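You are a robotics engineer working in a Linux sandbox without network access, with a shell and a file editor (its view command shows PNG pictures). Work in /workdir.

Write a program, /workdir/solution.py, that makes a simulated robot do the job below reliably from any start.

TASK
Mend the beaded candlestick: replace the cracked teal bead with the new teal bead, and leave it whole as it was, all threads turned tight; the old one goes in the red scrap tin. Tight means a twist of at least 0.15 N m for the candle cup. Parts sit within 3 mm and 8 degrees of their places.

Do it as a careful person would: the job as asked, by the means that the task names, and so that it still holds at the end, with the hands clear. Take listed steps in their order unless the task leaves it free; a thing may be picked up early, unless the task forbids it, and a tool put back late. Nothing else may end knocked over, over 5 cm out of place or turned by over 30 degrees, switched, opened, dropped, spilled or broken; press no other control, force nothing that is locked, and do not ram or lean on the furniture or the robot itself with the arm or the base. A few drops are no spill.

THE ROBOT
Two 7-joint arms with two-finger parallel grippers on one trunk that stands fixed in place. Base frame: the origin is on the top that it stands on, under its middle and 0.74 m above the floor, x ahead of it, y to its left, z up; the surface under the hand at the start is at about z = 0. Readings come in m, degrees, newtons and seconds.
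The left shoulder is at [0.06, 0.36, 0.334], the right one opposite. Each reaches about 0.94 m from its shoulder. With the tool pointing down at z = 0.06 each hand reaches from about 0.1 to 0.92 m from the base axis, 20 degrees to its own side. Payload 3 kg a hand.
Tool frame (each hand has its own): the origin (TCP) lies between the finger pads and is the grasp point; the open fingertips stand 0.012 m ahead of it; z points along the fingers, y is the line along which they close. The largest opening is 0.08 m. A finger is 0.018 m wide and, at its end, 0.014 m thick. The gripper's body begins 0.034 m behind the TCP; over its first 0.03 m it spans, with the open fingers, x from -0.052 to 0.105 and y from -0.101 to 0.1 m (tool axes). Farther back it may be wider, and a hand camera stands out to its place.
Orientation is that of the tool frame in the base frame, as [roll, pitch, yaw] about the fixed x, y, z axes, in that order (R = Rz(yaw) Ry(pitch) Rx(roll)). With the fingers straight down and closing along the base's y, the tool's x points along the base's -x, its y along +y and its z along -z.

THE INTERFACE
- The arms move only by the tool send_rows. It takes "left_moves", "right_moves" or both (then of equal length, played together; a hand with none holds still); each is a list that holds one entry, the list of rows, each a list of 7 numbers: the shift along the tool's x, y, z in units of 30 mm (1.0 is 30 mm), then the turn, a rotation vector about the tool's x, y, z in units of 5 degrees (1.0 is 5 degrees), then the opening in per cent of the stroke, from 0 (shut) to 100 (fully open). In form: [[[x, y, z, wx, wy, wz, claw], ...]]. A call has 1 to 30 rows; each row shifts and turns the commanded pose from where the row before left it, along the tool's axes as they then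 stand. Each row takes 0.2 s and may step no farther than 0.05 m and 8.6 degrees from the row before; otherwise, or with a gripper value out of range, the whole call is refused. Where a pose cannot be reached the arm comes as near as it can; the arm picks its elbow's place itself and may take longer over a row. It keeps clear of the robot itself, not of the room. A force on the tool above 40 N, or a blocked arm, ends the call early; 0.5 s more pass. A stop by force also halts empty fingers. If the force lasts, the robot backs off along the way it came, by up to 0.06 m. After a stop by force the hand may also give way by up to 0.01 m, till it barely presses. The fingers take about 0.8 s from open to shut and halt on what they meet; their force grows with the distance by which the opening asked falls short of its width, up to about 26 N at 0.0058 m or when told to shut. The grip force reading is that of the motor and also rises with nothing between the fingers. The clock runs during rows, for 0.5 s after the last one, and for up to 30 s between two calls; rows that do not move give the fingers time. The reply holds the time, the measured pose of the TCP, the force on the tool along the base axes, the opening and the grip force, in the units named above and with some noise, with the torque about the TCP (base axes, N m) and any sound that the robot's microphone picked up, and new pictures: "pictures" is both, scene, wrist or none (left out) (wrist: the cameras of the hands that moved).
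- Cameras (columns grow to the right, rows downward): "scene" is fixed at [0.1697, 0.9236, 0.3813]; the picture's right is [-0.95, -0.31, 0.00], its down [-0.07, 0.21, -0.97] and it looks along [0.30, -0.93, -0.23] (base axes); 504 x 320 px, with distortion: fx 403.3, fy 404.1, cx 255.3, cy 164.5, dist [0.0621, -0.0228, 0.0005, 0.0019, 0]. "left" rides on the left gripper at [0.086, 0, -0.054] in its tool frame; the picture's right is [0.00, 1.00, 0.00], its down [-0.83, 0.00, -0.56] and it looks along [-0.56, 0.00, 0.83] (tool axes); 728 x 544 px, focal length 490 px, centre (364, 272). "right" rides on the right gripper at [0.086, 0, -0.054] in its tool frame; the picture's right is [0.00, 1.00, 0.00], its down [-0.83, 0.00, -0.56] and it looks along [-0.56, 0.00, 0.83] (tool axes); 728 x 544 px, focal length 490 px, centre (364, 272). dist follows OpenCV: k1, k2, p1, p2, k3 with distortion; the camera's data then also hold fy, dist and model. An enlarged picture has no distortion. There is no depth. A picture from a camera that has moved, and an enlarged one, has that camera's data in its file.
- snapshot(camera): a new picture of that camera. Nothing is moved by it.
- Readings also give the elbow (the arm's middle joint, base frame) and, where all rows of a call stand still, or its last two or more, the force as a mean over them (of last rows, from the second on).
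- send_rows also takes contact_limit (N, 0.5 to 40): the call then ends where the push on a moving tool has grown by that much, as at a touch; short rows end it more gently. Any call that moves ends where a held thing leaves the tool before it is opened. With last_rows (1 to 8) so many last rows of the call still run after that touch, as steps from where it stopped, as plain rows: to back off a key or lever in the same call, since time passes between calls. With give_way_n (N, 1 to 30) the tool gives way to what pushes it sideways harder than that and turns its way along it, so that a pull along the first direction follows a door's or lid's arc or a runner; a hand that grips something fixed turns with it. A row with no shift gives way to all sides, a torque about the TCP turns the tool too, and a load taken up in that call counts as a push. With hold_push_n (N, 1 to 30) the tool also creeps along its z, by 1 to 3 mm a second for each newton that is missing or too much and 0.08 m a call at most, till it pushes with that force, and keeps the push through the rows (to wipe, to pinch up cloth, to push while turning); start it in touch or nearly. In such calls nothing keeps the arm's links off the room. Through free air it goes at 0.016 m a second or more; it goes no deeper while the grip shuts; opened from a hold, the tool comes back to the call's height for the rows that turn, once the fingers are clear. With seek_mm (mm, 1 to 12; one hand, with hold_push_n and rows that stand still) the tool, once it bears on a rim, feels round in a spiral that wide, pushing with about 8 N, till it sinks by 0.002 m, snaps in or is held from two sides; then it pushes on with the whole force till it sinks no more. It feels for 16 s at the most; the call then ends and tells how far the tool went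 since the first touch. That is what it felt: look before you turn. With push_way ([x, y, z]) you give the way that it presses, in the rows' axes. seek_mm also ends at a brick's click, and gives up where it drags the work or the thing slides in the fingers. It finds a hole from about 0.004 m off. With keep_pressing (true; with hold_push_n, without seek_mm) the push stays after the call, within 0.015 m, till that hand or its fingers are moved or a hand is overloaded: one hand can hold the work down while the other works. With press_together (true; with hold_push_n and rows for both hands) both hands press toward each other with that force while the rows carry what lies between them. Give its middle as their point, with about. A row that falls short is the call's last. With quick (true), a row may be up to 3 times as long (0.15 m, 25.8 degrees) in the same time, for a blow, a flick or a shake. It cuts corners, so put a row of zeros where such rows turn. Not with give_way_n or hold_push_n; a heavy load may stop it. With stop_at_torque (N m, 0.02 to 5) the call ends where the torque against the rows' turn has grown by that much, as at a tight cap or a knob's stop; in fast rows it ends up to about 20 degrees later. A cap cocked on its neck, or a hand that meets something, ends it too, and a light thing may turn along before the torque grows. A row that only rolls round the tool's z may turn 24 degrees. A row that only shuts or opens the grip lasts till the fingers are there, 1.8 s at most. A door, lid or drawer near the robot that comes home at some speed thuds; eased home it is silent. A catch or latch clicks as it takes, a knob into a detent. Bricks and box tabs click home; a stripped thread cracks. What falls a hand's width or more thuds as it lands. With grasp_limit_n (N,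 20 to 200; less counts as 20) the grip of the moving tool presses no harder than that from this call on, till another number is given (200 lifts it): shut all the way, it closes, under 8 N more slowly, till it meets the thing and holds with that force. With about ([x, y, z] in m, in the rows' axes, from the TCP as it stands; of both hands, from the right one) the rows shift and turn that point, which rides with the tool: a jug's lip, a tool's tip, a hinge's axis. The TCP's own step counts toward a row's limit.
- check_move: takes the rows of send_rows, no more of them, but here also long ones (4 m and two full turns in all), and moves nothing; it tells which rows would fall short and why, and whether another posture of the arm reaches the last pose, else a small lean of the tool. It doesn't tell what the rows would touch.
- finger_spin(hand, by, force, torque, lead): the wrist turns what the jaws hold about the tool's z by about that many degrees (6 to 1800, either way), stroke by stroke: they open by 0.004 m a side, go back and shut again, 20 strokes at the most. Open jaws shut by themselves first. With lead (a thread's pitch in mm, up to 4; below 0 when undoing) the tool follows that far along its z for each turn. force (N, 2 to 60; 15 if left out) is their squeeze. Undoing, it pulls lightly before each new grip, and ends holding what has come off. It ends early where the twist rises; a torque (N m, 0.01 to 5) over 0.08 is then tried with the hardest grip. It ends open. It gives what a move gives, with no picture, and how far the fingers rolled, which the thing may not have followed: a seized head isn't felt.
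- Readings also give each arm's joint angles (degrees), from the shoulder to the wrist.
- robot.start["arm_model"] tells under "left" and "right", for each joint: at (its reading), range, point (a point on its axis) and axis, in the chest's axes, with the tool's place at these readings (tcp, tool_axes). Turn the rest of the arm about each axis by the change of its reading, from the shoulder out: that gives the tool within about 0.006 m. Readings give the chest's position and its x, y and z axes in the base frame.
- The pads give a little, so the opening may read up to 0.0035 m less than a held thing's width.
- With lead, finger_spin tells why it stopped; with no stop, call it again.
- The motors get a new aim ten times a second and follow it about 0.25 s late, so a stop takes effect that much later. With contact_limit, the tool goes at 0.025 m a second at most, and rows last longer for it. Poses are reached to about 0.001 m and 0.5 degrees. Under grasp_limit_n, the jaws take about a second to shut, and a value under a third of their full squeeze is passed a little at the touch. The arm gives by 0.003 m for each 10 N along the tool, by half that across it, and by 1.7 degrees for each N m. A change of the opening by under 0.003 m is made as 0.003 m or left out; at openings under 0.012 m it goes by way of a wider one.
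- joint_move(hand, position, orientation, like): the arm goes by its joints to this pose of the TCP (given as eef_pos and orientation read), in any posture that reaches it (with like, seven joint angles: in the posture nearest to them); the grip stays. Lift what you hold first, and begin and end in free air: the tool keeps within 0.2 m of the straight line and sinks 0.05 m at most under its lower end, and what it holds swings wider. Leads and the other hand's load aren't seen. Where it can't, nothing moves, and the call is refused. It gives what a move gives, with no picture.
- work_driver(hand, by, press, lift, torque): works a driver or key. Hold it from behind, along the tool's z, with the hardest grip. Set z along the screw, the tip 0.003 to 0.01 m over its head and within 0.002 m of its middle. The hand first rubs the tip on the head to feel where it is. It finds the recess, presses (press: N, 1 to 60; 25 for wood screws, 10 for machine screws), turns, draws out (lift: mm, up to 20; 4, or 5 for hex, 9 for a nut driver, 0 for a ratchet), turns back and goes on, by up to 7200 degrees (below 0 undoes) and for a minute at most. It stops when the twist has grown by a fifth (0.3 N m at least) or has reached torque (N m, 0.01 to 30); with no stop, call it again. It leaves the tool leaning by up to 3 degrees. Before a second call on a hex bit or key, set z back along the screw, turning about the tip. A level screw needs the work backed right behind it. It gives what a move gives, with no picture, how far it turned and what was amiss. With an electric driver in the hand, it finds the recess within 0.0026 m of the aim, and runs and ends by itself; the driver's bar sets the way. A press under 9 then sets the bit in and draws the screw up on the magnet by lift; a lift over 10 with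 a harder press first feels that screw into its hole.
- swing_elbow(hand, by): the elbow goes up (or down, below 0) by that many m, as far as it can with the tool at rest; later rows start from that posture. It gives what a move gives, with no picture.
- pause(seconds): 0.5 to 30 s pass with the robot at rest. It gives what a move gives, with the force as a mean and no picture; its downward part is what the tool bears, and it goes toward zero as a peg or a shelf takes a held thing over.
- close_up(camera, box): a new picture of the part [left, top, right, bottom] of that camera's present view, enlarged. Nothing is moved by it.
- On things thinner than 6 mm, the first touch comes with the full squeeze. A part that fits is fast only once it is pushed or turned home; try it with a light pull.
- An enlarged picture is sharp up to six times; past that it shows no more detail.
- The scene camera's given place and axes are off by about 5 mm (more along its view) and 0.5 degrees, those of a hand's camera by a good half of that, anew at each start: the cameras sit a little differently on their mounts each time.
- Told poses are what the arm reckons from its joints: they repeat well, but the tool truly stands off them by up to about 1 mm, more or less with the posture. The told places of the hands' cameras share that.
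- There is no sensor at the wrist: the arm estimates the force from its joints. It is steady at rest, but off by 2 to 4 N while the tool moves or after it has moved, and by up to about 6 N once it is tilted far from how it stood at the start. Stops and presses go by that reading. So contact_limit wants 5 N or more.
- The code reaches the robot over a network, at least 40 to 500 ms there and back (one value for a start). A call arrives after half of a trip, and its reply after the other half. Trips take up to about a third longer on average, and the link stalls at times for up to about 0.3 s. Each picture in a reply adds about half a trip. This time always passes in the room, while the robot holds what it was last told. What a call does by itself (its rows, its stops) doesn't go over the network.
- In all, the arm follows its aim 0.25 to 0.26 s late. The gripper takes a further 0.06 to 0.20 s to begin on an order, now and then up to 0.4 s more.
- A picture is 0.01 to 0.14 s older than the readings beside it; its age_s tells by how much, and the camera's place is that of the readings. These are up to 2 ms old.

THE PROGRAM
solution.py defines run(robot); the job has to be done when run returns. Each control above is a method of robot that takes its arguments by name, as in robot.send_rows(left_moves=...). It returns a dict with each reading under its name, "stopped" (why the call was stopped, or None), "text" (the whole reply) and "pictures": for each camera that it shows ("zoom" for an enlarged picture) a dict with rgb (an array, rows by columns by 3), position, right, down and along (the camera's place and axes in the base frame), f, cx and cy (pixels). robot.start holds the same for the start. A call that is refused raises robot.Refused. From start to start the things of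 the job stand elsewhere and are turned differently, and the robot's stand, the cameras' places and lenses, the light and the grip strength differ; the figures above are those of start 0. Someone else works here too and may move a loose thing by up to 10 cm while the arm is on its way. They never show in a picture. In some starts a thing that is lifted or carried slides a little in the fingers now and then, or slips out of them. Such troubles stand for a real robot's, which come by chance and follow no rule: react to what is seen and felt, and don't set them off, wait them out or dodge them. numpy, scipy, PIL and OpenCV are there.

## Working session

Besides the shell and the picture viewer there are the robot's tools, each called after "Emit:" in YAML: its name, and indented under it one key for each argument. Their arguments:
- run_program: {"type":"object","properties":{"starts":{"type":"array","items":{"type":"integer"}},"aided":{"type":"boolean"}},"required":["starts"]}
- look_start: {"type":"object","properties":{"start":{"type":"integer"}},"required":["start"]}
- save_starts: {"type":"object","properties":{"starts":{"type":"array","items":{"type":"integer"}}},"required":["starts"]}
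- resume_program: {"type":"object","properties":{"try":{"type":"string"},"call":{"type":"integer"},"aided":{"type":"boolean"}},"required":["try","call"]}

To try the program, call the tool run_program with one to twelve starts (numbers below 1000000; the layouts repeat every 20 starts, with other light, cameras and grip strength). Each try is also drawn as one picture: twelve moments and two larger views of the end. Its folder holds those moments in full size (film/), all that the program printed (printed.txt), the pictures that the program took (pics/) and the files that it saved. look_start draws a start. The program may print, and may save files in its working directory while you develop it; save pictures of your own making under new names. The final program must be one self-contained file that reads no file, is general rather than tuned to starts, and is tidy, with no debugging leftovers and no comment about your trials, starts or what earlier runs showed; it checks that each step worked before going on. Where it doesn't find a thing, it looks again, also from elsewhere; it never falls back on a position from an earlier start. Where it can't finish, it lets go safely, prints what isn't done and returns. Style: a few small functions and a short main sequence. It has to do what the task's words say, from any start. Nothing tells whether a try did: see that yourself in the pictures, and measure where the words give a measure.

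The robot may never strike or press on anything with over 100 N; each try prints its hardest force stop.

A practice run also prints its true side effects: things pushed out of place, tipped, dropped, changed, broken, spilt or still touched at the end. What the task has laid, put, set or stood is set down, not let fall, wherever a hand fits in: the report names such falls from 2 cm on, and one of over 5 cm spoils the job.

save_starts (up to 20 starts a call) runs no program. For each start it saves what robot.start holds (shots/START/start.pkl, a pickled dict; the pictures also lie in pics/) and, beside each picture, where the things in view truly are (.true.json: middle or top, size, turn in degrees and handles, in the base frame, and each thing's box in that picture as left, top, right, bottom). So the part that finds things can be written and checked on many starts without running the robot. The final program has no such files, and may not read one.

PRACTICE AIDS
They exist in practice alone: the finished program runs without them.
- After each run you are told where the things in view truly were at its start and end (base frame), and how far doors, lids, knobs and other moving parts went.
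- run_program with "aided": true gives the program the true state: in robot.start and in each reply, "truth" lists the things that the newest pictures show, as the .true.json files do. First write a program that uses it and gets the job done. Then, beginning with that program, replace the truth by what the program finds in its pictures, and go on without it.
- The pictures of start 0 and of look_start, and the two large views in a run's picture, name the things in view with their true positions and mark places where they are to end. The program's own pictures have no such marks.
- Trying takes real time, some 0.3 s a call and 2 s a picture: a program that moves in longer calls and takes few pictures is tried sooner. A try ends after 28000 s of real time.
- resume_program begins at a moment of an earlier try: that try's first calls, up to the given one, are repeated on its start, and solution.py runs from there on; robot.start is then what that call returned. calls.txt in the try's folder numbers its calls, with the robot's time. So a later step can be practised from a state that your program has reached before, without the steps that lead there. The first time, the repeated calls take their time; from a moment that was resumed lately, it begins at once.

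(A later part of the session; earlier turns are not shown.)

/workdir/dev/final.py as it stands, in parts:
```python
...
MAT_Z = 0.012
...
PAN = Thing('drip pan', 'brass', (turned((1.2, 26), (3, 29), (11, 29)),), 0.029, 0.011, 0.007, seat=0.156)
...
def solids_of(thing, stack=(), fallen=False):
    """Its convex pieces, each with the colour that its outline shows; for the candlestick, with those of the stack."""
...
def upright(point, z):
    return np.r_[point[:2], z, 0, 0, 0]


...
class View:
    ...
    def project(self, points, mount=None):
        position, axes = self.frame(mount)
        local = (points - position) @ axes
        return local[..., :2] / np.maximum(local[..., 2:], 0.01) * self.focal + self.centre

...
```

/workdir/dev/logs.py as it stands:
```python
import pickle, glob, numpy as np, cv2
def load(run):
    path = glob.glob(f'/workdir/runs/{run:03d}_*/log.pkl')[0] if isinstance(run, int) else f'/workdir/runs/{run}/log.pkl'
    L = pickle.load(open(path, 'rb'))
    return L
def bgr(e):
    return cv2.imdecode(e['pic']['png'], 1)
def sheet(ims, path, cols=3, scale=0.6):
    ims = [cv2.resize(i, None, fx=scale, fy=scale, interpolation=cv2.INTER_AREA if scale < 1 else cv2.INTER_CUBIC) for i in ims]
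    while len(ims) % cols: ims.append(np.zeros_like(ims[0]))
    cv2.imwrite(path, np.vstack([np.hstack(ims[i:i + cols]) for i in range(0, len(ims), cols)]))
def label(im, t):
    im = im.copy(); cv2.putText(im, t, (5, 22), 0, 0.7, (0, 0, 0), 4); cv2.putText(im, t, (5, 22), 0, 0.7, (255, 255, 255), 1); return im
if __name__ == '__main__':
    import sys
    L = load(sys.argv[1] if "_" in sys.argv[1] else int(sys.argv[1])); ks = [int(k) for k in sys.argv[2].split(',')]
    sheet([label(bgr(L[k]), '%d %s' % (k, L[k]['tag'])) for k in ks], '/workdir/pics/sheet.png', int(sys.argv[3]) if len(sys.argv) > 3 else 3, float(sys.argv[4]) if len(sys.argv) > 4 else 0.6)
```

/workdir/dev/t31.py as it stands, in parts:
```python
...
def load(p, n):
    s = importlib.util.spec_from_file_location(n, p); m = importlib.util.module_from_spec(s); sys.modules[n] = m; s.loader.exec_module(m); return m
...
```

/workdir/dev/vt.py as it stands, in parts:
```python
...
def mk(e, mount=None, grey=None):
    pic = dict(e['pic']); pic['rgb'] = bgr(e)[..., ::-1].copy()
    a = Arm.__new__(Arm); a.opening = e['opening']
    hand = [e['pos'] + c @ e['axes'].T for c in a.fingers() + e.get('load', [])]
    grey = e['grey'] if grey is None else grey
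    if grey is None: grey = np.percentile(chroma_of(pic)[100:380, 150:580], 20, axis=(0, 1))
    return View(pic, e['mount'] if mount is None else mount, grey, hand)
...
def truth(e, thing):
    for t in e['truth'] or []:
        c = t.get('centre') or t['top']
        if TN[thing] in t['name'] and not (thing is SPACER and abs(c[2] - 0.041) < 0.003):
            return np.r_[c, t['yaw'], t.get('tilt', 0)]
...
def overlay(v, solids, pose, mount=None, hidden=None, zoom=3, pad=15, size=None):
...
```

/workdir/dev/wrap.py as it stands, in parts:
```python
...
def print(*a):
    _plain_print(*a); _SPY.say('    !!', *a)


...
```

Emit:
run_program:
  starts: [201,200,206,207]
  aided: true

```text
start 201: the program ran to its end; ended at 420 s after 200 calls; force stops 0; side effects: none; picture: runs/039_start201/film.png
truly, at the start (base frame, m): candlestick foot middle [0.323, -0.018, 0.093], turned -113.0 degrees; brass spacer middle [0.323, -0.018, 0.041], turned -113.0 degrees; large white bead middle [0.323, -0.018, 0.064], turned -113.0 degrees; new teal bead middle [0.317, 0.182, 0.03], turned -92.0 degrees; brass spacer middle [0.323, -0.018, 0.123], turned -113.0 degrees; large orange bead middle [0.323, -0.018, 0.142], turned -113.0 degrees; drip pan middle [0.323, -0.018, 0.161], turned -113.0 degrees; candle cup middle [0.323, -0.018, 0.183], turned -113.0 degrees; cracked teal bead middle [0.323, -0.018, 0.1], turned -113.0 degrees; scrap tin top [0.364, -0.2, 0.016], turned -92.0 degrees; candlestick leaflet middle [0.593, 0.015, 0.133], turned -87.0 degrees; red scrap tin middle [0.364, -0.2, 0.026], turned -92.0 degrees
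truly, at the end (base frame, m): candlestick foot middle [0.324, -0.018, 0.093], turned -111.0 degrees; brass spacer middle [0.324, -0.018, 0.041], turned -111.0 degrees; large white bead middle [0.324, -0.018, 0.064], turned -111.0 degrees; new teal bead middle [0.317, 0.182, 0.03], turned -92.0 degrees; large orange bead middle [0.376, -0.098, 0.026], turned -94.0 degrees; drip pan middle [0.372, 0.248, 0.018], turned -96.0 degrees; candle cup middle [0.417, 0.185, 0.031], turned 150.0 degrees; cracked teal bead middle [0.324, -0.018, 0.1], turned -111.0 degrees; scrap tin top [0.364, -0.2, 0.016], turned -92.0 degrees
Looking again: the part slipped from the fingers.
Stopped: cannot find the brass spacer. Not done: take off the brass spacer, lay the cracked bead in the tin, put on the new bead, put on the brass spacer, put on the orange bead, put on the drip pan, screw the cup on tight

start 200: the program ran to its end; ended at 1092 s after 565 calls; force stops 0; side effects: none; picture: runs/039_start200/film.png
truly, at the start (base frame, m): candlestick foot middle [0.336, 0.146, 0.093], turned -118.0 degrees; brass spacer middle [0.336, 0.146, 0.041], turned -118.0 degrees; large white bead middle [0.336, 0.146, 0.064], turned -118.0 degrees; new teal bead middle [0.32, 0.331, 0.03], turned -97.0 degrees; brass spacer middle [0.336, 0.146, 0.123], turned -118.0 degrees; large orange bead middle [0.336, 0.146, 0.142], turned -118.0 degrees; drip pan middle [0.336, 0.146, 0.161], turned -118.0 degrees; candle cup middle [0.336, 0.146, 0.183], turned -118.0 degrees; cracked teal bead middle [0.336, 0.146, 0.1], turned -118.0 degrees; candlestick leaflet middle [0.618, 0.148, 0.133], turned -91.0 degrees; red scrap tin middle [0.336, -0.053, 0.026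], turned -97.0 degrees; repair board middle [0.321, 0.16, 0.012], turned -97.0 degrees
truly, at the end (base frame, m): candlestick foot middle [0.334, 0.147, 0.093], turned -129.0 degrees; brass spacer middle [0.334, 0.147, 0.041], turned -129.0 degrees; large white bead middle [0.334, 0.147, 0.064], turned -129.0 degrees; new teal bead middle [0.334, 0.147, 0.1], turned 18.0 degrees; brass spacer middle [0.334, 0.147, 0.123], turned -129.0 degrees; large orange bead middle [0.334, 0.147, 0.142], turned -129.0 degrees; drip pan middle [0.334, 0.147, 0.161], turned -146.0 degrees; candle cup middle [0.334, 0.147, 0.183], turned 124.0 degrees; cracked teal bead middle [0.335, -0.053, 0.037], turned 139.0 degrees; scrap tin top [0.336, -0.053, 0.016], turned -97.0 degrees
Looking again: the drip pan is not where it was.
Looking again: the drip pan is not where it was.
Looking again: the drip pan is not where it was.
The candlestick is mended.

start 206: the program ran to its end; ended at 1233 s after 629 calls; force stops 0; side effects: none; picture: runs/039_start206/film.png
truly, at the start (base frame, m): candlestick foot middle [0.267, 0.227, 0.093], turned -108.0 degrees; brass spacer middle [0.267, 0.227, 0.041], turned -108.0 degrees; large white bead middle [0.267, 0.227, 0.064], turned -108.0 degrees; new teal bead middle [0.289, 0.352, 0.03], turned -94.0 degrees; brass spacer middle [0.267, 0.227, 0.123], turned -108.0 degrees; drip pan middle [0.267, 0.227, 0.161], turned -108.0 degrees; candle cup middle [0.267, 0.227, 0.183], turned -108.0 degrees; cracked teal bead middle [0.267, 0.227, 0.1], turned -108.0 degrees; scrap tin top [0.325, -0.031, 0.016], turned -94.0 degrees; candlestick leaflet middle [0.568, 0.18, 0.133], turned -88.0 degrees
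truly, at the end (base frame, m): candlestick foot middle [0.268, 0.223, 0.093], turned -128.0 degrees; large white bead middle [0.268, 0.223, 0.064], turned -129.0 degrees; new teal bead middle [0.268, 0.222, 0.1], turned 122.0 degrees; drip pan middle [0.268, 0.222, 0.161], turned -130.0 degrees; candle cup middle [0.268, 0.223, 0.183], turned 131.0 degrees; cracked teal bead middle [0.325, -0.032, 0.037], turned -117.0 degrees; scrap tin top [0.326, -0.031, 0.016], turned -94.0 degrees
Looking again: something is in the way of the hand.
Looking again: something is in the way of the hand.
Looking again: something is in the way of the hand.
Looking again: there is no good grip on the new bead.
The candlestick is mended.

start 207: the program ran to its end; ended at 1022 s after 506 calls; force stops 0; side effects: none; picture: runs/039_start207/film.png
truly, at the start (base frame, m): candlestick foot middle [0.39, 0.168, 0.093], turned -104.0 degrees; brass spacer middle [0.39, 0.168, 0.041], turned -104.0 degrees; large white bead middle [0.39, 0.168, 0.064], turned -104.0 degrees; new teal bead middle [0.332, 0.296, 0.03], turned -91.0 degrees; brass spacer middle [0.39, 0.168, 0.123], turned -104.0 degrees; large orange bead middle [0.39, 0.168, 0.142], turned -104.0 degrees; drip pan middle [0.39, 0.168, 0.161], turned -104.0 degrees; candle cup middle [0.39, 0.168, 0.183], turned -104.0 degrees; cracked teal bead middle [0.39, 0.168, 0.1], turned -104.0 degrees; candlestick leaflet middle [0.603, 0.082, 0.133], turned -90.0 degrees; red scrap tin middle [0.383, -0.085, 0.026], turned -91.0 degrees
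truly, at the end (base frame, m): candlestick foot middle [0.39, 0.165, 0.093], turned -110.0 degrees; brass spacer middle [0.39, 0.165, 0.041], turned -110.0 degrees; large white bead middle [0.39, 0.165, 0.064], turned -110.0 degrees; new teal bead middle [0.389, 0.165, 0.1], turned 57.0 degrees; brass spacer middle [0.389, 0.165, 0.123], turned -109.0 degrees; large orange bead middle [0.389, 0.165, 0.142], turned -99.0 degrees; drip pan middle [0.389, 0.165, 0.161], turned -110.0 degrees; candle cup middle [0.39, 0.165, 0.183], turned -31.0 degrees; cracked teal bead middle [0.382, -0.084, 0.037], turned 134.0 degrees; scrap tin top [0.383, -0.085, 0.016], turned -91.0 degrees
The candlestick is mended.
```

```bash
cd /workdir/runs; n=$(grep -n "slipped" 039_start201/debug.txt | head -1 | cut -d: -f1); sed -n "$((n-12)),\$p" 039_start201/debug.txt | sed -e 's/q\[[-0-9 ]*\]//' | cut -c1-330
```

```text
166 t=348 park.take.take_off.at_rod.come_over.hover brass spacer r[322.8 -18.7 244.6] h247/-0 F[1 1 0] Tz0.04 op45.9/0   ~ 
167 SHOT 17 park.take.take_off.at_rod.come_over.hover brass spacer ~ 
    # find candlestick True [323.2 -18.9  12. ] q[0.88]
168 t=352 park.take.take_off.descend brass spacer r[325.8 -16.4 245.6] h247/48 F[2 -0 -2] Tz-0.18 op45.9/0   ~ 
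169 t=355 park.take.take_off.descend.reach brass spacer r[324.0 -15.8 200.7] h247/48 F[3 -1 0] Tz-0.25 op45.9/0   ~ 
170 t=356 park.take.take_off.descend.reach brass spacer r[324.2 -16.0 199.6] h247/48 F[1 0 -2] Tz-0.03 op45.9/0   ~ 
171 t=360 park.take.take_off.reach brass spacer r[324.7 -16.1 131.7] h247/48 F[2 0 0] Tz-0.13 op45.9/0   ~ 
172 t=361 park.take.take_off.reach brass spacer r[324.6 -16.1 131.6] h247/48 F[2 0 0] Tz-0.12 op45.9/0   ~ 
173 t=363 park.take.take_off.grasp brass spacer r[324.5 -16.0 131.7] h247/48 F[2 1 0] Tz-0.13 op25.4/21   ~ foot 324,-18,93 t0 y-111 | spacer 324,-18,123 t0 y-111 | cracked 324,-18,100 t1 y-111
174 t=366 park.take.take_off brass spacer r[323.7 -16.7 202.3] h247/48 F[1 1 -5] Tz-0.24 op25.4/21   ~ foot 323,-18,93 t0 y-111 | spacer 323,-19,194 t0 y-111 | cracked 324,-18,100 t0 y-111
175 t=368 park.set_down.come_over.hover brass spacer r[323.4 -16.8 244.3] h247/48 F[1 0 -1] Tz-0.14 op25.4/21   ~ spacer 323,-19,236 t0 y-111
176 t=370 park.set_down.come_over.hover brass spacer r[285.5 22.9 245.1] h295/22 F[1 0 -0] Tz-0.04 op14.9/0  heard: thud / STOP8 the held thing left the tool (meas) ~ foot 324,-18,93 t0 y-111 | spacer 183,156,16 t89 y133
    !! Looking again: the part slipped from the fingers.
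177 t=372 take_stock.let_go brass spacer r[285.5 23.0 245.2] h295/22 F[1 -0 0] Tz-0.11 op37.6/0   ~ spacer -152,497,-555 t93 y134
178 t=376 take_stock.survey.lookouts  r[340.1 89.1 530.5] h180/27 F[1 2 -3] Tz-0.08 op37.6/0  heard: thud, thud ~ spacer -1195,-419,-727 t90 y51
179 SHOT 18 take_stock.survey.lookouts  ~ spacer -1245,-481,-727 t90 y51
    # find candlestick True [323.8 -18.7  12. ] q[0.83]
    # find scrap tin True [ 364.7 -201.8   12. ] q[1.0]
    # find new bead True [316.8 181.   12. ] q[1.0]
    # find candle cup True [417.6 184.4  12. ] q[0.87]
    # find drip pan True [371.8 247.4  12. ] q[0.9]
    # find orange bead True [375.8 -99.6  12. ] q[1.0]
180 t=380 take_stock.on_rod.hover brass spacer r[324.0 -18.4 244.2] h232/0 F[-1 2 2] Tz0.00 op37.6/0   ~ spacer -1520,-819,-727 t90 y-110
181 SHOT 19 take_stock.on_rod.hover brass spacer ~ 
    # find candlestick True [323.2 -18.8  12. ] q[0.97]
    # lift_of brass spacer None q[0.04]
182 t=384 take_stock.seek.lookouts brass spacer r[339.5 89.5 530.1] h180/27 F[-1 0 -3] Tz-0.07 op37.6/0   ~ 
183 SHOT 20 take_stock.seek.lookouts brass spacer ~ 
184 t=387 take_stock.seek.lookouts brass spacer r[340.1 -99.9 529.4] h180/27 F[1 0 -2] Tz-0.10 op37.6/0   ~ 
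185 SHOT 21 take_stock.seek.lookouts brass spacer ~ 
186 t=390 take_stock.seek.inspect.circle.hover brass spacer r[451.5 -77.7 245.4] h146/-0 F[-1 -0 -0] Tz0.14 op37.6/0   ~ 
187 SHOT 22 take_stock.seek.inspect.circle.hover brass spacer ~ 
188 t=398 take_stock.seek.inspect.circle.hover brass spacer r[452.2 -77.6 245.4] h2/-0 F[-1 0 -2] Tz0.08 op37.6/0   ~ 
189 t=399 take_stock.seek.inspect.circle.hover brass spacer r[452.2 -77.7 245.4] h2/-0 F[-1 0 -2] Tz0.09 op37.6/0   ~ 
190 SHOT 23 take_stock.seek.inspect.circle.hover brass spacer ~ 
191 t=404 take_stock.seek.inspect.circle.hover brass spacer r[452.2 -78.4 245.2] h242/-0 F[-1 -0 -2] Tz0.00 op37.6/0   ~ 
192 SHOT 24 take_stock.seek.inspect.circle.hover brass spacer ~ 
    # inspect brass spacer False [519. -78.   0.] q[0.32, 0.42, 0.37, 0.2, 0.25]
193 t=409 take_stock.seek.lookouts brass spacer r[299.9 220.2 480.1] h180/27 F[2 -0 -1] Tz-0.06 op37.6/0   ~ 
194 SHOT 25 take_stock.seek.lookouts brass spacer ~ 
195 t=412 take_stock.seek.lookouts brass spacer r[259.6 -19.8 499.8] h180/27 F[0 4 -3] Tz0.08 op37.6/0   ~ 
196 SHOT 26 take_stock.seek.lookouts brass spacer ~ 
197 t=415 take_stock.seek.lookouts brass spacer r[319.6 -279.8 529.9] h180/27 F[-1 2 -0] Tz-0.08 op37.6/0   ~ 
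198 SHOT 27 take_stock.seek.lookouts brass spacer ~ 
    !! Stopped: cannot find the brass spacer. Not done: take off the brass spacer, lay the cracked bead in the tin, put on the new bead, put on the brass spacer, put on the orange bead, put on the drip pan, screw the cup on tight
199 t=419 withdraw  r[340.0 89.7 530.0] h180/27 F[0 1 -3] Tz-0.03 op37.6/0   ~ 
200 SHOT 28   ~ 
```

View /workdir/runs/039_start201/film.png

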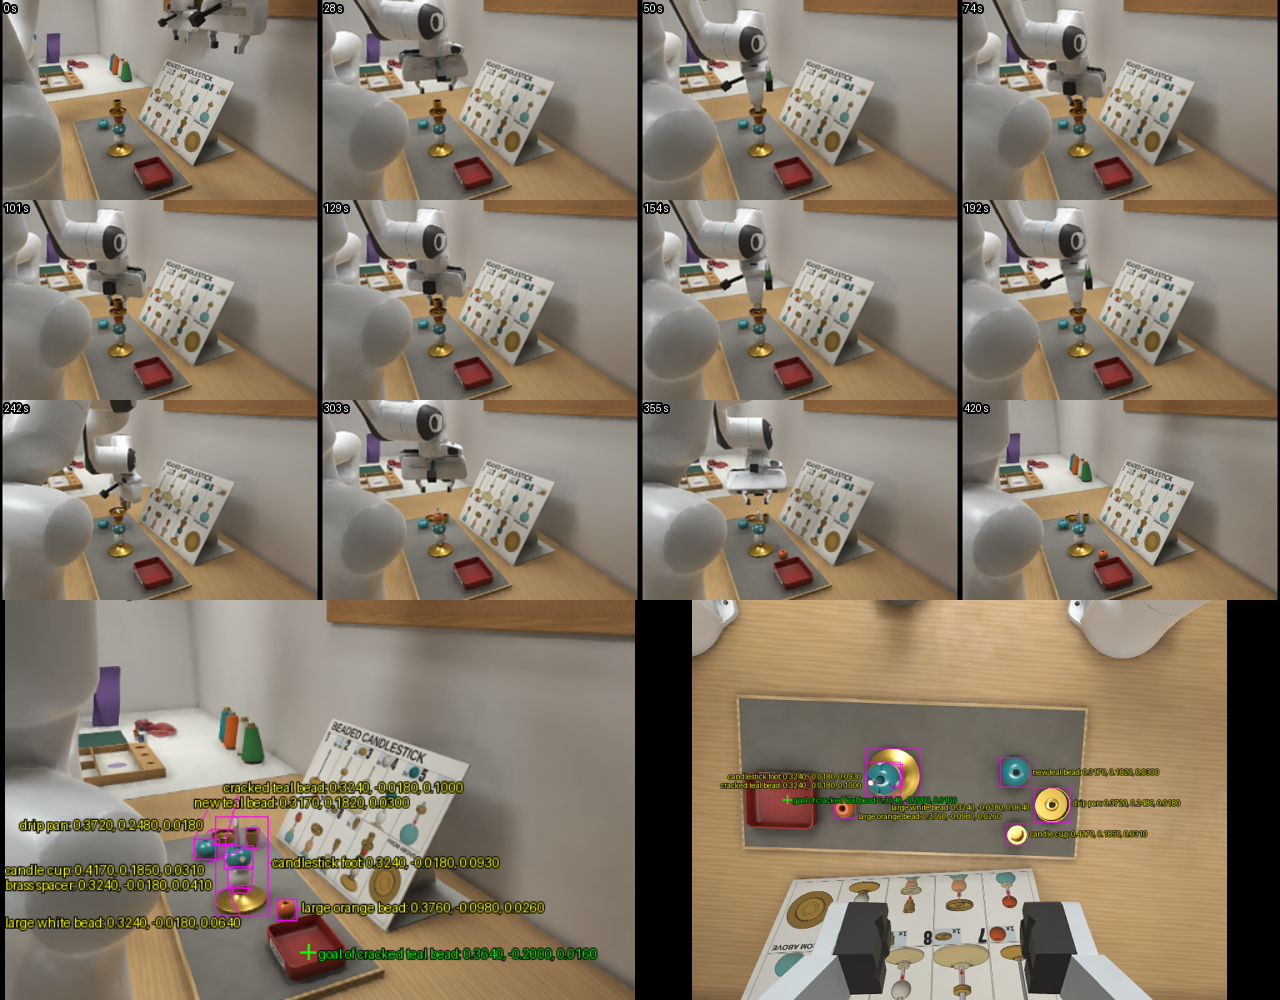

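```bash
cd /workdir/runs/038_start201; python3 - <<'EOF'
import json, glob, numpy as np
for f in sorted(glob.glob('pics/*_right.json'))[-22:]:
    j = json.load(open(f))
    r, d, a = (np.array(j[k]) for k in ('right', 'down', 'along'))
    y = r; z = -0.56 * d + 0.83 * a; z /= np.linalg.norm(z); x = np.cross(y, z)
    tcp = np.array(j['position']) - 0.086 * x + 0.054 * z
    print(f[5:8], (tcp * 1000).round(1), 'heading %.1f tilt %.1f roll %.1f' % (np.degrees(np.arctan2(y[0], -y[1])) % 360, np.degrees(np.arcsin(x[2])), np.degrees(np.arcsin(y[2]))))
EOF
grep -n snapshot calls.txt | tail -22 | awk '{printf "%s@%s ", $1, $2}'
```

```text
215 [238.3  40.2 245.6] heading 276.2 tilt -0.1 roll -0.2
224 [237.9  43.8  86.9] heading 276.0 tilt 47.9 roll -0.2
227 [323.1 -18.3 245.6] heading 247.6 tilt -0.2 roll 0.1
239 [ 364.2 -203.2  245.4] heading 177.9 tilt -0.1 roll -0.1
247 [ 365.8 -202.   120.8] heading 177.9 tilt 19.9 roll -0.2
251 [316.2 179.5 245.4] heading 4.6 tilt -0.1 roll 0.0
256 [312.9 180.2  93.2] heading 4.6 tilt 52.7 roll 0.0
266 [322.7 -17.7 245.2] heading 247.7 tilt -0.1 roll -0.1
276 [340.6  88.  530.7] heading 179.9 tilt 27.0 roll 0.3
278 [272.  129.4 245.3] heading 351.3 tilt -0.3 roll 0.1
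291 [272.6 129.6 245.5] heading 176.6 tilt -0.2 roll 0.2
295 [272.3 129.8 245.1] heading 36.7 tilt -0.4 roll -0.3
297 [273.5 129.  245.4] heading 276.5 tilt -0.3 roll 0.2
299 [275.5 124.8 244.9] heading 351.3 tilt -0.4 roll -0.3
304 [271.8 124.2  92.7] heading 351.1 tilt 52.4 roll -0.2
314 [322.9 -18.3 244.5] heading 217.9 tilt -0.0 roll 0.1
325 [322.1 -17.8 246. ] heading 217.9 tilt 2.1 roll -1.0
327 [238.2  40.7 243.3] heading 276.3 tilt 1.7 roll 1.2
332 [238.2  43.6  88.5] heading 276.3 tilt 49.5 roll 1.2
342 [321.9 -18.4 247. ] heading 247.8 tilt 2.2 roll 0.4
345 [253.1  39.3 244.5] heading 319.1 tilt 0.2 roll 2.0
354 [252.5  42.5  87.2] heading 319.5 tilt 48.4 roll 2.3
177:177@373.5 185:185@394.5 188:188@400.7 198:198@426.7 206:206@446.4 209:209@455.8 214:214@469.0 223:223@489.2 232:232@512.8 234:234@519.8 246:246@551.8 249:249@560.6 251:251@566.0 253:253@570.6 258:258@583.7 267:267@604.6 277:277@634.8 279:279@638.4 284:284@651.6 293:293@669.9 295:295@674.5 303:303@695.7 
```

```bash
cd /workdir/runs; for r in 039_start200 039_start206; do echo == $r; grep -n -B4 '!!' $r/debug.txt | sed -e 's/q\[[-0-9 ]*\]//' | cut -c1-250; done
```

```text
== 039_start200
335-    # grip_for drip pan lean [0. 0.]: [192.   0.   0.   0.]
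336-281 t=556 thread.take.pick.come_over.hover drip pan r[242.2 184.4 246.2] h192/0 F[-1 -3 -0] Tz-0.12 op78.3/0   ~ 
337-282 SHOT 35 thread.take.pick.come_over.hover drip pan ~ 
338-    # find drip pan False [241.9 185.2  12. ] q[0.37, 0.37, 0.03]
339:    !! Looking again: the drip pan is not where it was.
--
359-    # grip_for drip pan lean [0. 0.]: [162.   0.   0.   0.]
360-296 t=588 thread.take.pick.come_over.hover drip pan r[242.4 184.6 244.9] h181/0 F[0 -1 1] Tz-0.10 op78.3/0   ~ 
361-297 SHOT 42 thread.take.pick.come_over.hover drip pan ~ 
362-    # find drip pan False [241.6 184.7  10.8] q[0.4, 0.34, 0.06, 0.03]
363:    !! Looking again: the drip pan is not where it was.
--
383-    # grip_for drip pan lean [0. 0.]: [162.   0.   0.   0.]
384-311 t=619 thread.take.pick.come_over.hover drip pan r[241.5 184.6 245.5] h182/0 F[0 -1 -0] Tz-0.17 op78.3/0   ~ 
385-312 SHOT 49 thread.take.pick.come_over.hover drip pan ~ 
386-    # find drip pan False [241.5 184.7  10.6] q[0.42, 0.37]
387:    !! Looking again: the drip pan is not where it was.
--
683-562 t=1088 screw.cup_lift.come_over.hover  r[333.4 149.1 245.1] h271/0 F[-2 1 1] Tz-0.26 op42.0/0   ~ 
684-563 SHOT 72 screw.cup_lift.come_over.hover  ~ 
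685-    # find candlestick True [334.  147.6  12. ] q[0.73]
686-    # lift_of candle cup -0.62 q[1.0, 1.0, 0.47]
687:    !! The candlestick is mended.
== 039_start206
277-235 t=472 thread.pick.descend new bead r[198.5 128.7 245.0] h344/53 F[3 -1 2] Tz-0.07 op68.0/0   ~ 
278-236 t=474 thread.pick.descend.reach new bead r[199.3 128.3 223.5] h344/53 F[3 -1 4] Tz0.05 op68.0/0  right hand out of reach, approached as far as the arm can: row 6 (row 6: the arm would meet the other arm; short by 0.004 m and 0.0 degrees) ~ 
279-237 t=476 thread.pick.descend.reach new bead r[199.5 128.1 227.7] h344/53 F[4 -1 1] Tz-0.21 op68.0/0   ~ 
280-238 t=477 thread.pick.descend.reach new bead r[198.7 128.4 224.9] h344/53 F[4 -1 3] Tz0.00 op68.0/0  right hand out of reach, approached as far as the arm can: row 3 (row 3: the arm would meet the other arm; short by 0.005 m and 0.0 degrees) ~ 
281:    !! Looking again: something is in the way of the hand.
--
296-244 t=486 thread.take.pick.descend new bead r[197.9 128.5 244.7] h344/53 F[4 -1 2] Tz-0.07 op68.0/0   ~ 
297-245 t=487 thread.take.pick.descend.reach new bead r[199.7 128.8 227.9] h344/53 F[3 -0 4] Tz0.16 op68.0/0  right hand out of reach, approached as far as the arm can: row 5 (row 5: the arm would meet the other arm; short by 0.004 m and 0.0 degrees)
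298-246 t=489 thread.take.pick.descend.reach new bead r[199.7 128.8 232.6] h344/53 F[3 -1 2] Tz-0.23 op68.0/0   ~ 
299-247 t=492 thread.take.pick.descend.reach new bead r[198.1 128.6 222.5] h344/53 F[4 -0 4] Tz0.13 op68.0/0  right hand out of reach, approached as far as the arm can: row 4 (row 4: the arm would meet the robot's body; short by 0.005 m and 0.0 degre
300:    !! Looking again: something is in the way of the hand.
--
351-284 t=569 thread.pick.reach new bead r[203.6 139.1 66.2] h119/53 F[2 -1 -4] Tz0.24 op68.0/0   ~ 
352-285 t=571 thread.pick.reach new bead r[205.1 139.6 36.2] h119/53 F[1 0 -3] Tz-0.06 op68.0/0  STOP9 touch (line) ~ 
353-286 t=573 thread.pick.reach new bead r[205.1 139.5 40.0] h119/53 F[1 -0 -5] Tz-0.24 op68.0/0   ~ 
354-287 t=574 thread.pick.reach new bead r[204.9 139.1 36.0] h119/53 F[1 0 -3] Tz0.11 op68.0/0  STOP4 touch (line) ~ 
355:    !! Looking again: something is in the way of the hand.
--
407-325 t=652 thread.pick.reach new bead r[274.9 62.1 35.0] h303/25 F[2 -0 5] Tz0.19 op68.0/0   ~ 
408-326 t=653 thread.pick.reach new bead r[274.1 61.4 33.9] h303/25 F[2 -0 5] Tz0.17 op68.0/0   ~ 
409-327 t=655 thread.pick.grasp new bead r[274.1 61.8 34.0] h303/25 F[1 -0 5] Tz0.11 op46.4/23   ~ new 274,61,30 t0 y-118
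410-328 t=657 thread.pick new bead r[274.0 62.2 78.9] h303/25 F[1 0 1] Tz-0.15 op46.4/22   ~ new 274,62,75 t0 y-118
411:    !! Looking again: there is no good grip on the new bead.
--
771-626 t=1228 screw.cup_lift.come_over.hover  r[268.8 223.6 245.0] h280/0 F[-1 -0 -1] Tz-0.09 op41.9/0   ~ 
772-627 SHOT 72 screw.cup_lift.come_over.hover  ~ 
773-    # find candlestick True [268.8 222.6  12. ] q[0.81]
774-    # lift_of candle cup -0.14 q[1.0, 1.0, 1.0]
775:    !! The candlestick is mended.
```

```bash
cd /workdir/runs; grep -H "would meet" 0[23]*/debug.txt | python3 -c "
import sys,re
seen=set()
for l in sys.stdin:
    m=re.search(r'^(\S+)/debug.txt:\s*(\d+) t=\S+ (\S+) (.*?) ?r\[(.*?)\] h(\S+)',l)
    if not m: continue
    k=(m[1],m[6])
    if k in seen: continue
    seen.add(k); print(m[1],m[2],m[3][-28:],m[4],m[5],m[6],re.search(r'would meet ([^;]*)',l)[1],re.search(r'q\[.*?\]',l)[0])
" | tail -30; sed -n '300,356p' 039_start206/debug.txt | grep -v "# find" | sed -e 's/q\[[-0-9 ]*\]//' | cut -c1-170 | awk 'NR<8 || NR>34'
```

```text
027_start5 215 thread.pick.reach new bead 362.1 195.2 36.1 301/53 the robot's body q[-96 -64 163 70 -23 86 -41]
028_start7 170 et_down.inspect.circle.hover orange bead 270.0 200.5 245.2 1/58 the other arm q[53 18 32 119 -78 69 -50]
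028_start7 199 et_down.inspect.circle.hover orange bead 270.3 199.8 245.5 0/57 the other arm q[53 18 32 119 -77 70 -50]
029_start12 299 et_down.inspect.circle.hover brass spacer 201.7 115.7 244.7 342/59 the other arm q[91 11 1 125 -55 80 -41]
029_start12 500 et_down.inspect.circle.hover new bead 241.1 339.4 245.1 258/-10 the other arm q[62 31 16 92 -10 48 3]
029_start12 532 et_down.inspect.circle.hover new bead 240.9 339.0 245.4 259/-6 the other arm q[45 39 40 86 -27 58 11]
029_start12 538 thread.pick.come_over.hover new bead 240.6 339.2 245.6 265/-0 the other arm q[48 42 39 79 -27 68 5]
029_start12 545 thread.take.pick.descend new bead 240.0 340.1 245.0 185/-0 the other arm q[54 40 30 79 -20 66 80]
029_start12 550 thread.take.pick.descend new bead 238.2 337.6 244.3 185/1 the other arm q[54 39 29 79 -19 67 80]
029_start14 131 park.set_down.lay.descend orange bead 130.5 168.3 245.2 25/27 the other arm q[49 1 37 135 -41 38 -86]
029_start14 132 take_stock.survey.lookouts  131.7 167.5 246.1 24/27 the other arm q[49 0 37 135 -41 39 -86]
029_start14 158 park.set_down.lay.descend orange bead 131.6 169.6 246.3 24/25 the other arm q[56 1 30 135 -38 38 -90]
029_start14 280 ck.seek.inspect.circle.hover new bead 149.2 193.4 245.0 214/0 the other arm q[65 8 16 122 -3 50 49]
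029_start14 291 thread.take.pick.descend new bead 137.8 195.2 245.6 257/0 the other arm q[61 9 22 122 -4 50 8]
034_start106 224 thread.pick.come_over.hover new bead 263.2 381.4 245.4 261/-0 the other arm q[53 54 40 58 -33 77 6]
034_start119 229 et_down.inspect.circle.hover new bead 260.5 376.7 244.7 256/-8 the other arm q[60 42 20 75 -16 59 7]
039_start206 236 thread.pick.descend.reach new bead 199.3 128.3 223.5 344/53 the other arm q[37 21 56 124 -65 86 -37]
039_start206 240 take_stock.survey.lookouts  202.1 127.3 252.4 339/52 the other arm q[36 18 57 122 -60 88 -38]
039_start206 249 take_stock.survey.lookouts  200.5 127.3 249.7 341/53 the other arm q[124 12 -35 124 -45 72 -48]
    !! Looking again: something is in the way of the hand.
248 t=494 take_stock.survey.lookouts  r[198.2 128.0 244.8] h344/53 F[4 -0 1] Tz-0.37 op68.0/0   ~ 
249 t=494 take_stock.survey.lookouts  r[200.5 127.3 249.7] h341/53 F[4 0 1] Tz-0.18 op68.0/0  right hand out of reach, approached as far as the arm can: row 1 (row 1: the
250 SHOT 30 take_stock.survey.lookouts  ~ 
    # grip_for new bead lean [0. 0.]: [284.   0.   0.   0.]
251 t=501 thread.take.pick.come_over.hover new bead r[201.6 127.9 245.4] h284/0 F[0 -0 1] Tz-0.08 op68.0/0   ~ 
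252 SHOT 31 thread.take.pick.come_over.hover new bead ~ 
279 t=563 thread.pick.descend.reach new bead r[203.8 139.6 99.6] h119/53 F[1 -1 -4] Tz-0.12 op68.0/0   ~ 
280 t=564 thread.pick.descend.reach new bead r[204.0 139.7 93.3] h119/53 F[1 -1 -4] Tz0.05 op68.0/0   ~ 
281 t=565 thread.pick.descend.reach new bead r[204.0 139.6 93.4] h119/53 F[1 -1 -4] Tz0.06 op68.0/0   ~ 
282 SHOT 36 thread.pick new bead ~ 
283 t=568 thread.pick.reach new bead r[203.6 139.1 66.1] h119/53 F[2 -1 -4] Tz0.24 op68.0/0   ~ 
284 t=569 thread.pick.reach new bead r[203.6 139.1 66.2] h119/53 F[2 -1 -4] Tz0.24 op68.0/0   ~ 
285 t=571 thread.pick.reach new bead r[205.1 139.6 36.2] h119/53 F[1 0 -3] Tz-0.06 op68.0/0  STOP9 touch (line) ~ 
286 t=573 thread.pick.reach new bead r[205.1 139.5 40.0] h119/53 F[1 -0 -5] Tz-0.24 op68.0/0   ~ 
287 t=574 thread.pick.reach new bead r[204.9 139.1 36.0] h119/53 F[1 0 -3] Tz0.11 op68.0/0  STOP4 touch (line) ~ 
    !! Looking again: something is in the way of the hand.
288 t=577 take_stock.survey.lookouts  r[205.5 139.0 245.1] h119/53 F[2 -1 -5] Tz-0.05 op68.0/0   ~ 
```

```bash
cd /workdir/dev; cat t27.py; python3 t27.py "drip pan" 039_start200:35 039_start200:42 039_start200:49 039_start200:56 2>&1 | tail -3
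```

```text
from vt import *
tiles=[]
for a in sys.argv[2:]:
    run,i=a.split(':'); i=int(i); L=load(run); part=[p for n,p in ALL.items() if sys.argv[1] in n][0]
    for e in L[i:i+3]:
        t=truth(L[i+2],part); v=mk(e); c=v.project(t[:3]); size=220; z=0.055/max(part.radius,0.02)
        M=np.float32([[z,0,size/2-z*c[0]],[0,z,size/2-z*c[1]]])
        im=cv2.warpAffine(bgr(e),M,(size,size),flags=cv2.INTER_CUBIC)
        cv2.putText(im,'%s %d t%d y%d'%(run[-6:],i,t[4],t[3]),(2,12),0,0.4,(255,255,255)); tiles.append(im)
while len(tiles)%6: tiles.append(tiles[0]*0)
cv2.imwrite('/tmp/o.png',np.vstack([np.hstack(tiles[k:k+6]) for k in range(0,len(tiles),6)]))
```

View /tmp/o.png

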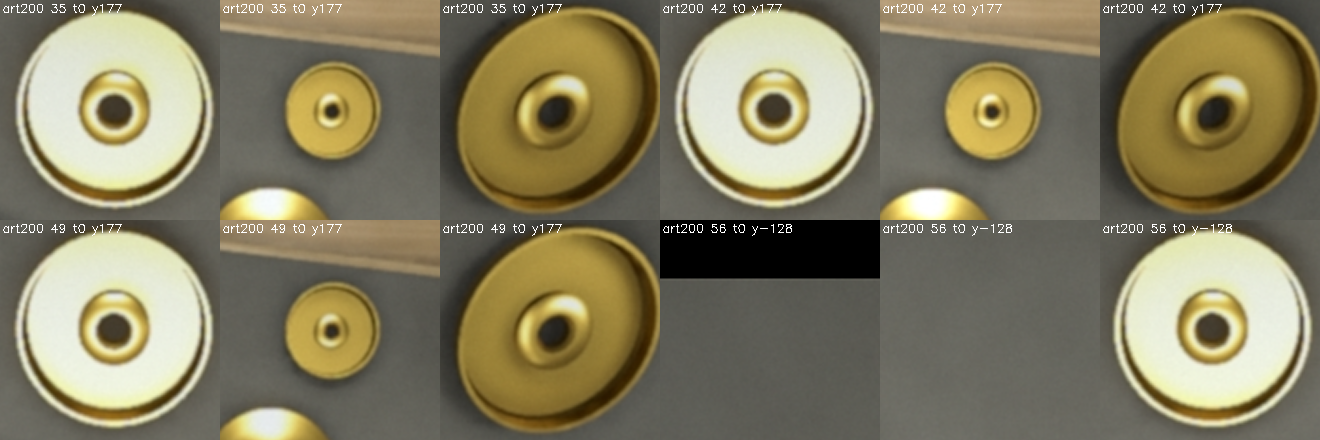

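```bash
cd /workdir/dev; cat vt.py; grep -n "find drip pan\|inspect drip pan" ../runs/039_start200/debug.txt | cut -c1-150
```

```text
import pickle, glob, time, sys
from logs import load, bgr, sheet, label
for _f in ('p1_things', 'p2_arm', 'p3_sight', 'p4_job'): exec(open('/workdir/dev/%s.py' % _f).read())
np.set_printoptions(suppress=True, linewidth=200)
ALL = {t.name: t for t in (STICK, TIN, CUP, PAN, ORANGE, SPACER, OLD, NEW)}
def mk(e, mount=None, grey=None):
    pic = dict(e['pic']); pic['rgb'] = bgr(e)[..., ::-1].copy()
    a = Arm.__new__(Arm); a.opening = e['opening']
    hand = [e['pos'] + c @ e['axes'].T for c in a.fingers() + e.get('load', [])]
    grey = e['grey'] if grey is None else grey
    if grey is None: grey = np.percentile(chroma_of(pic)[100:380, 150:580], 20, axis=(0, 1))
    return View(pic, e['mount'] if mount is None else mount, grey, hand)
def bench_of(e):
    b = Bench(); b.board = e['board']; b.at = {ALL[k]: v for k, v in e['at'].items()}; b.stack = [ALL[k] for k in e['stack']]
    return b
def eye_of(e):
    return Eye(None, None, bench_of(e))
TN = {STICK: 'foot', TIN: 'tin', CUP: 'cup', PAN: 'pan', ORANGE: 'orange', SPACER: 'spacer', OLD: 'cracked', NEW: 'new teal'}
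def truth(e, thing):
    for t in e['truth'] or []:
        c = t.get('centre') or t['top']
        if TN[thing] in t['name'] and not (thing is SPACER and abs(c[2] - 0.041) < 0.003):
            return np.r_[c, t['yaw'], t.get('tilt', 0)]
XY = (0.02, 0.02)
FULL = [OLD, SPACER, ORANGE, PAN, CUP]
def overlay(v, solids, pose, mount=None, hidden=None, zoom=3, pad=15, size=None):
    mount = v.mount if mount is None else mount
    pass
    pts, n, px, seen, total = v.edges(solids, pose, mount, 3)
    allp = np.concatenate([v.project(posed(c, pose), mount) for _, c in solids])
    c = (allp.min(0) + allp.max(0)) / 2; half = (allp.max(0) - allp.min(0)).max() / 2 + pad
    size = size or 380; z = size / (2 * half)
    M = np.float32([[z, 0, size / 2 - z * c[0]], [0, z, size / 2 - z * c[1]]])
    im = cv2.warpAffine(v.picture['rgb'][..., ::-1].copy(), M, (size, size), flags=cv2.INTER_CUBIC)
    T = lambda p: np.int32(np.round((p * z + M[:, 2]) * 16))
    for _, cl in solids:
        cv2.polylines(im, [cv2.convexHull(T(v.project(posed(cl, pose), mount)))], True, (255, 0, 0), 1, cv2.LINE_AA, 4)
    for p in T(px): cv2.circle(im, tuple(int(a) for a in p), 20, (0, 255, 0), -1, cv2.LINE_AA, 4)
    return im
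172:    # find drip pan True [241.9 185.2  12. ] q[0.8]
338:    # find drip pan False [241.9 185.2  12. ] q[0.37, 0.37, 0.03]
358:    # inspect drip pan True (array([241.6, 184.7,  16.3]), array([0., 0.])) q[0.55, 0.41, 0.43, 0.43, 0.34, 0.27, 0.46, 0.51, 0.43, 0.13, 0.12, 0.
362:    # find drip pan False [241.6 184.7  10.8] q[0.4, 0.34, 0.06, 0.03]
382:    # inspect drip pan True (array([241.5, 184.7,  16.1]), array([0., 0.])) q[0.57, 0.36, 0.39, 0.38, 0.34, 0.29, 0.41, 0.46, 0.44, 0.13, 0.1, 0.1
386:    # find drip pan False [241.5 184.7  10.6] q[0.42, 0.37]
406:    # inspect drip pan True (array([241.6, 184.6,  15.9]), array([0., 0.])) q[0.56, 0.38, 0.45, 0.31, 0.33, 0.33, 0.32, 0.44, 0.41, 0.1, 0.11, 0.1
410:    # find drip pan True [240.3 185.4  10.4] q[0.49, 0.44]
439:    # inspect drip pan True (array([244.5,  65.6,  16.2]), array([0., 0.])) q[0.51, 0.39, 0.4, 0.36, 0.34, 0.29, 0.41, 0.44, 0.39, 0.11, 0.13, 0.0
443:    # find drip pan True [244.2  65.9  10.7] q[0.88]
449:    # find drip pan True [244.7  65.2  12. ] q[0.58, 0.86]
```

```bash
cd /workdir/dev; cat > t32.py <<'EOF'
from vt import *
L = load('039_start200'); tiles = []
for i in (35, 42):
    e = L[i]; v = mk(e); t = truth(e, PAN); pose = upright(t, MAT_Z)
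    tiles.append(overlay(v, solids_of(PAN), pose, size=330))
    c = v.project(t[:3]).astype(int); r = 75
    crop = lambda a: cv2.resize(a[c[1]-r:c[1]+r, c[0]-r:c[0]+r], (330, 330), interpolation=cv2.INTER_NEAREST)
    tiles.append(cv2.cvtColor(np.uint8(crop(v.tint['brass']) * 400), cv2.COLOR_GRAY2BGR))
    g = v.picture['rgb']; print(np.percentile(g[..., 1], 99.8), g[c[1] - 62:c[1] - 44, c[0], 1], g[c[1], c[0] - 62:c[0] - 44, 1], g[c[1] + 40:c[1] + 62, c[0], 1])
cv2.imwrite('/tmp/o.png', np.hstack(tiles))
EOF
python3 t32.py
```

```text
255.0 [ 73  70  69  66  64  61  62  62  60  76 137 196 221 225 225 226 227 225] [ 96  95  95  94  94  94  93  92  90  89  88  86  96 146 201 212 173 112] [234 209 150  97  86  86  83  97 151 205 206 150  95  83  86  89  91  93  95  98  99 101]
255.0 [ 73  70  66  62  62  62  60  59  59  76 134 194 220 224 223 223 226 226] [ 94  94  94  94  94  93  93  93  92  91  92  90 100 148 202 211 173 111] [235 214 164 109  90  95  99 107 150 204 227 206 147  97  87  87  88  90  90  92  95  96]
```

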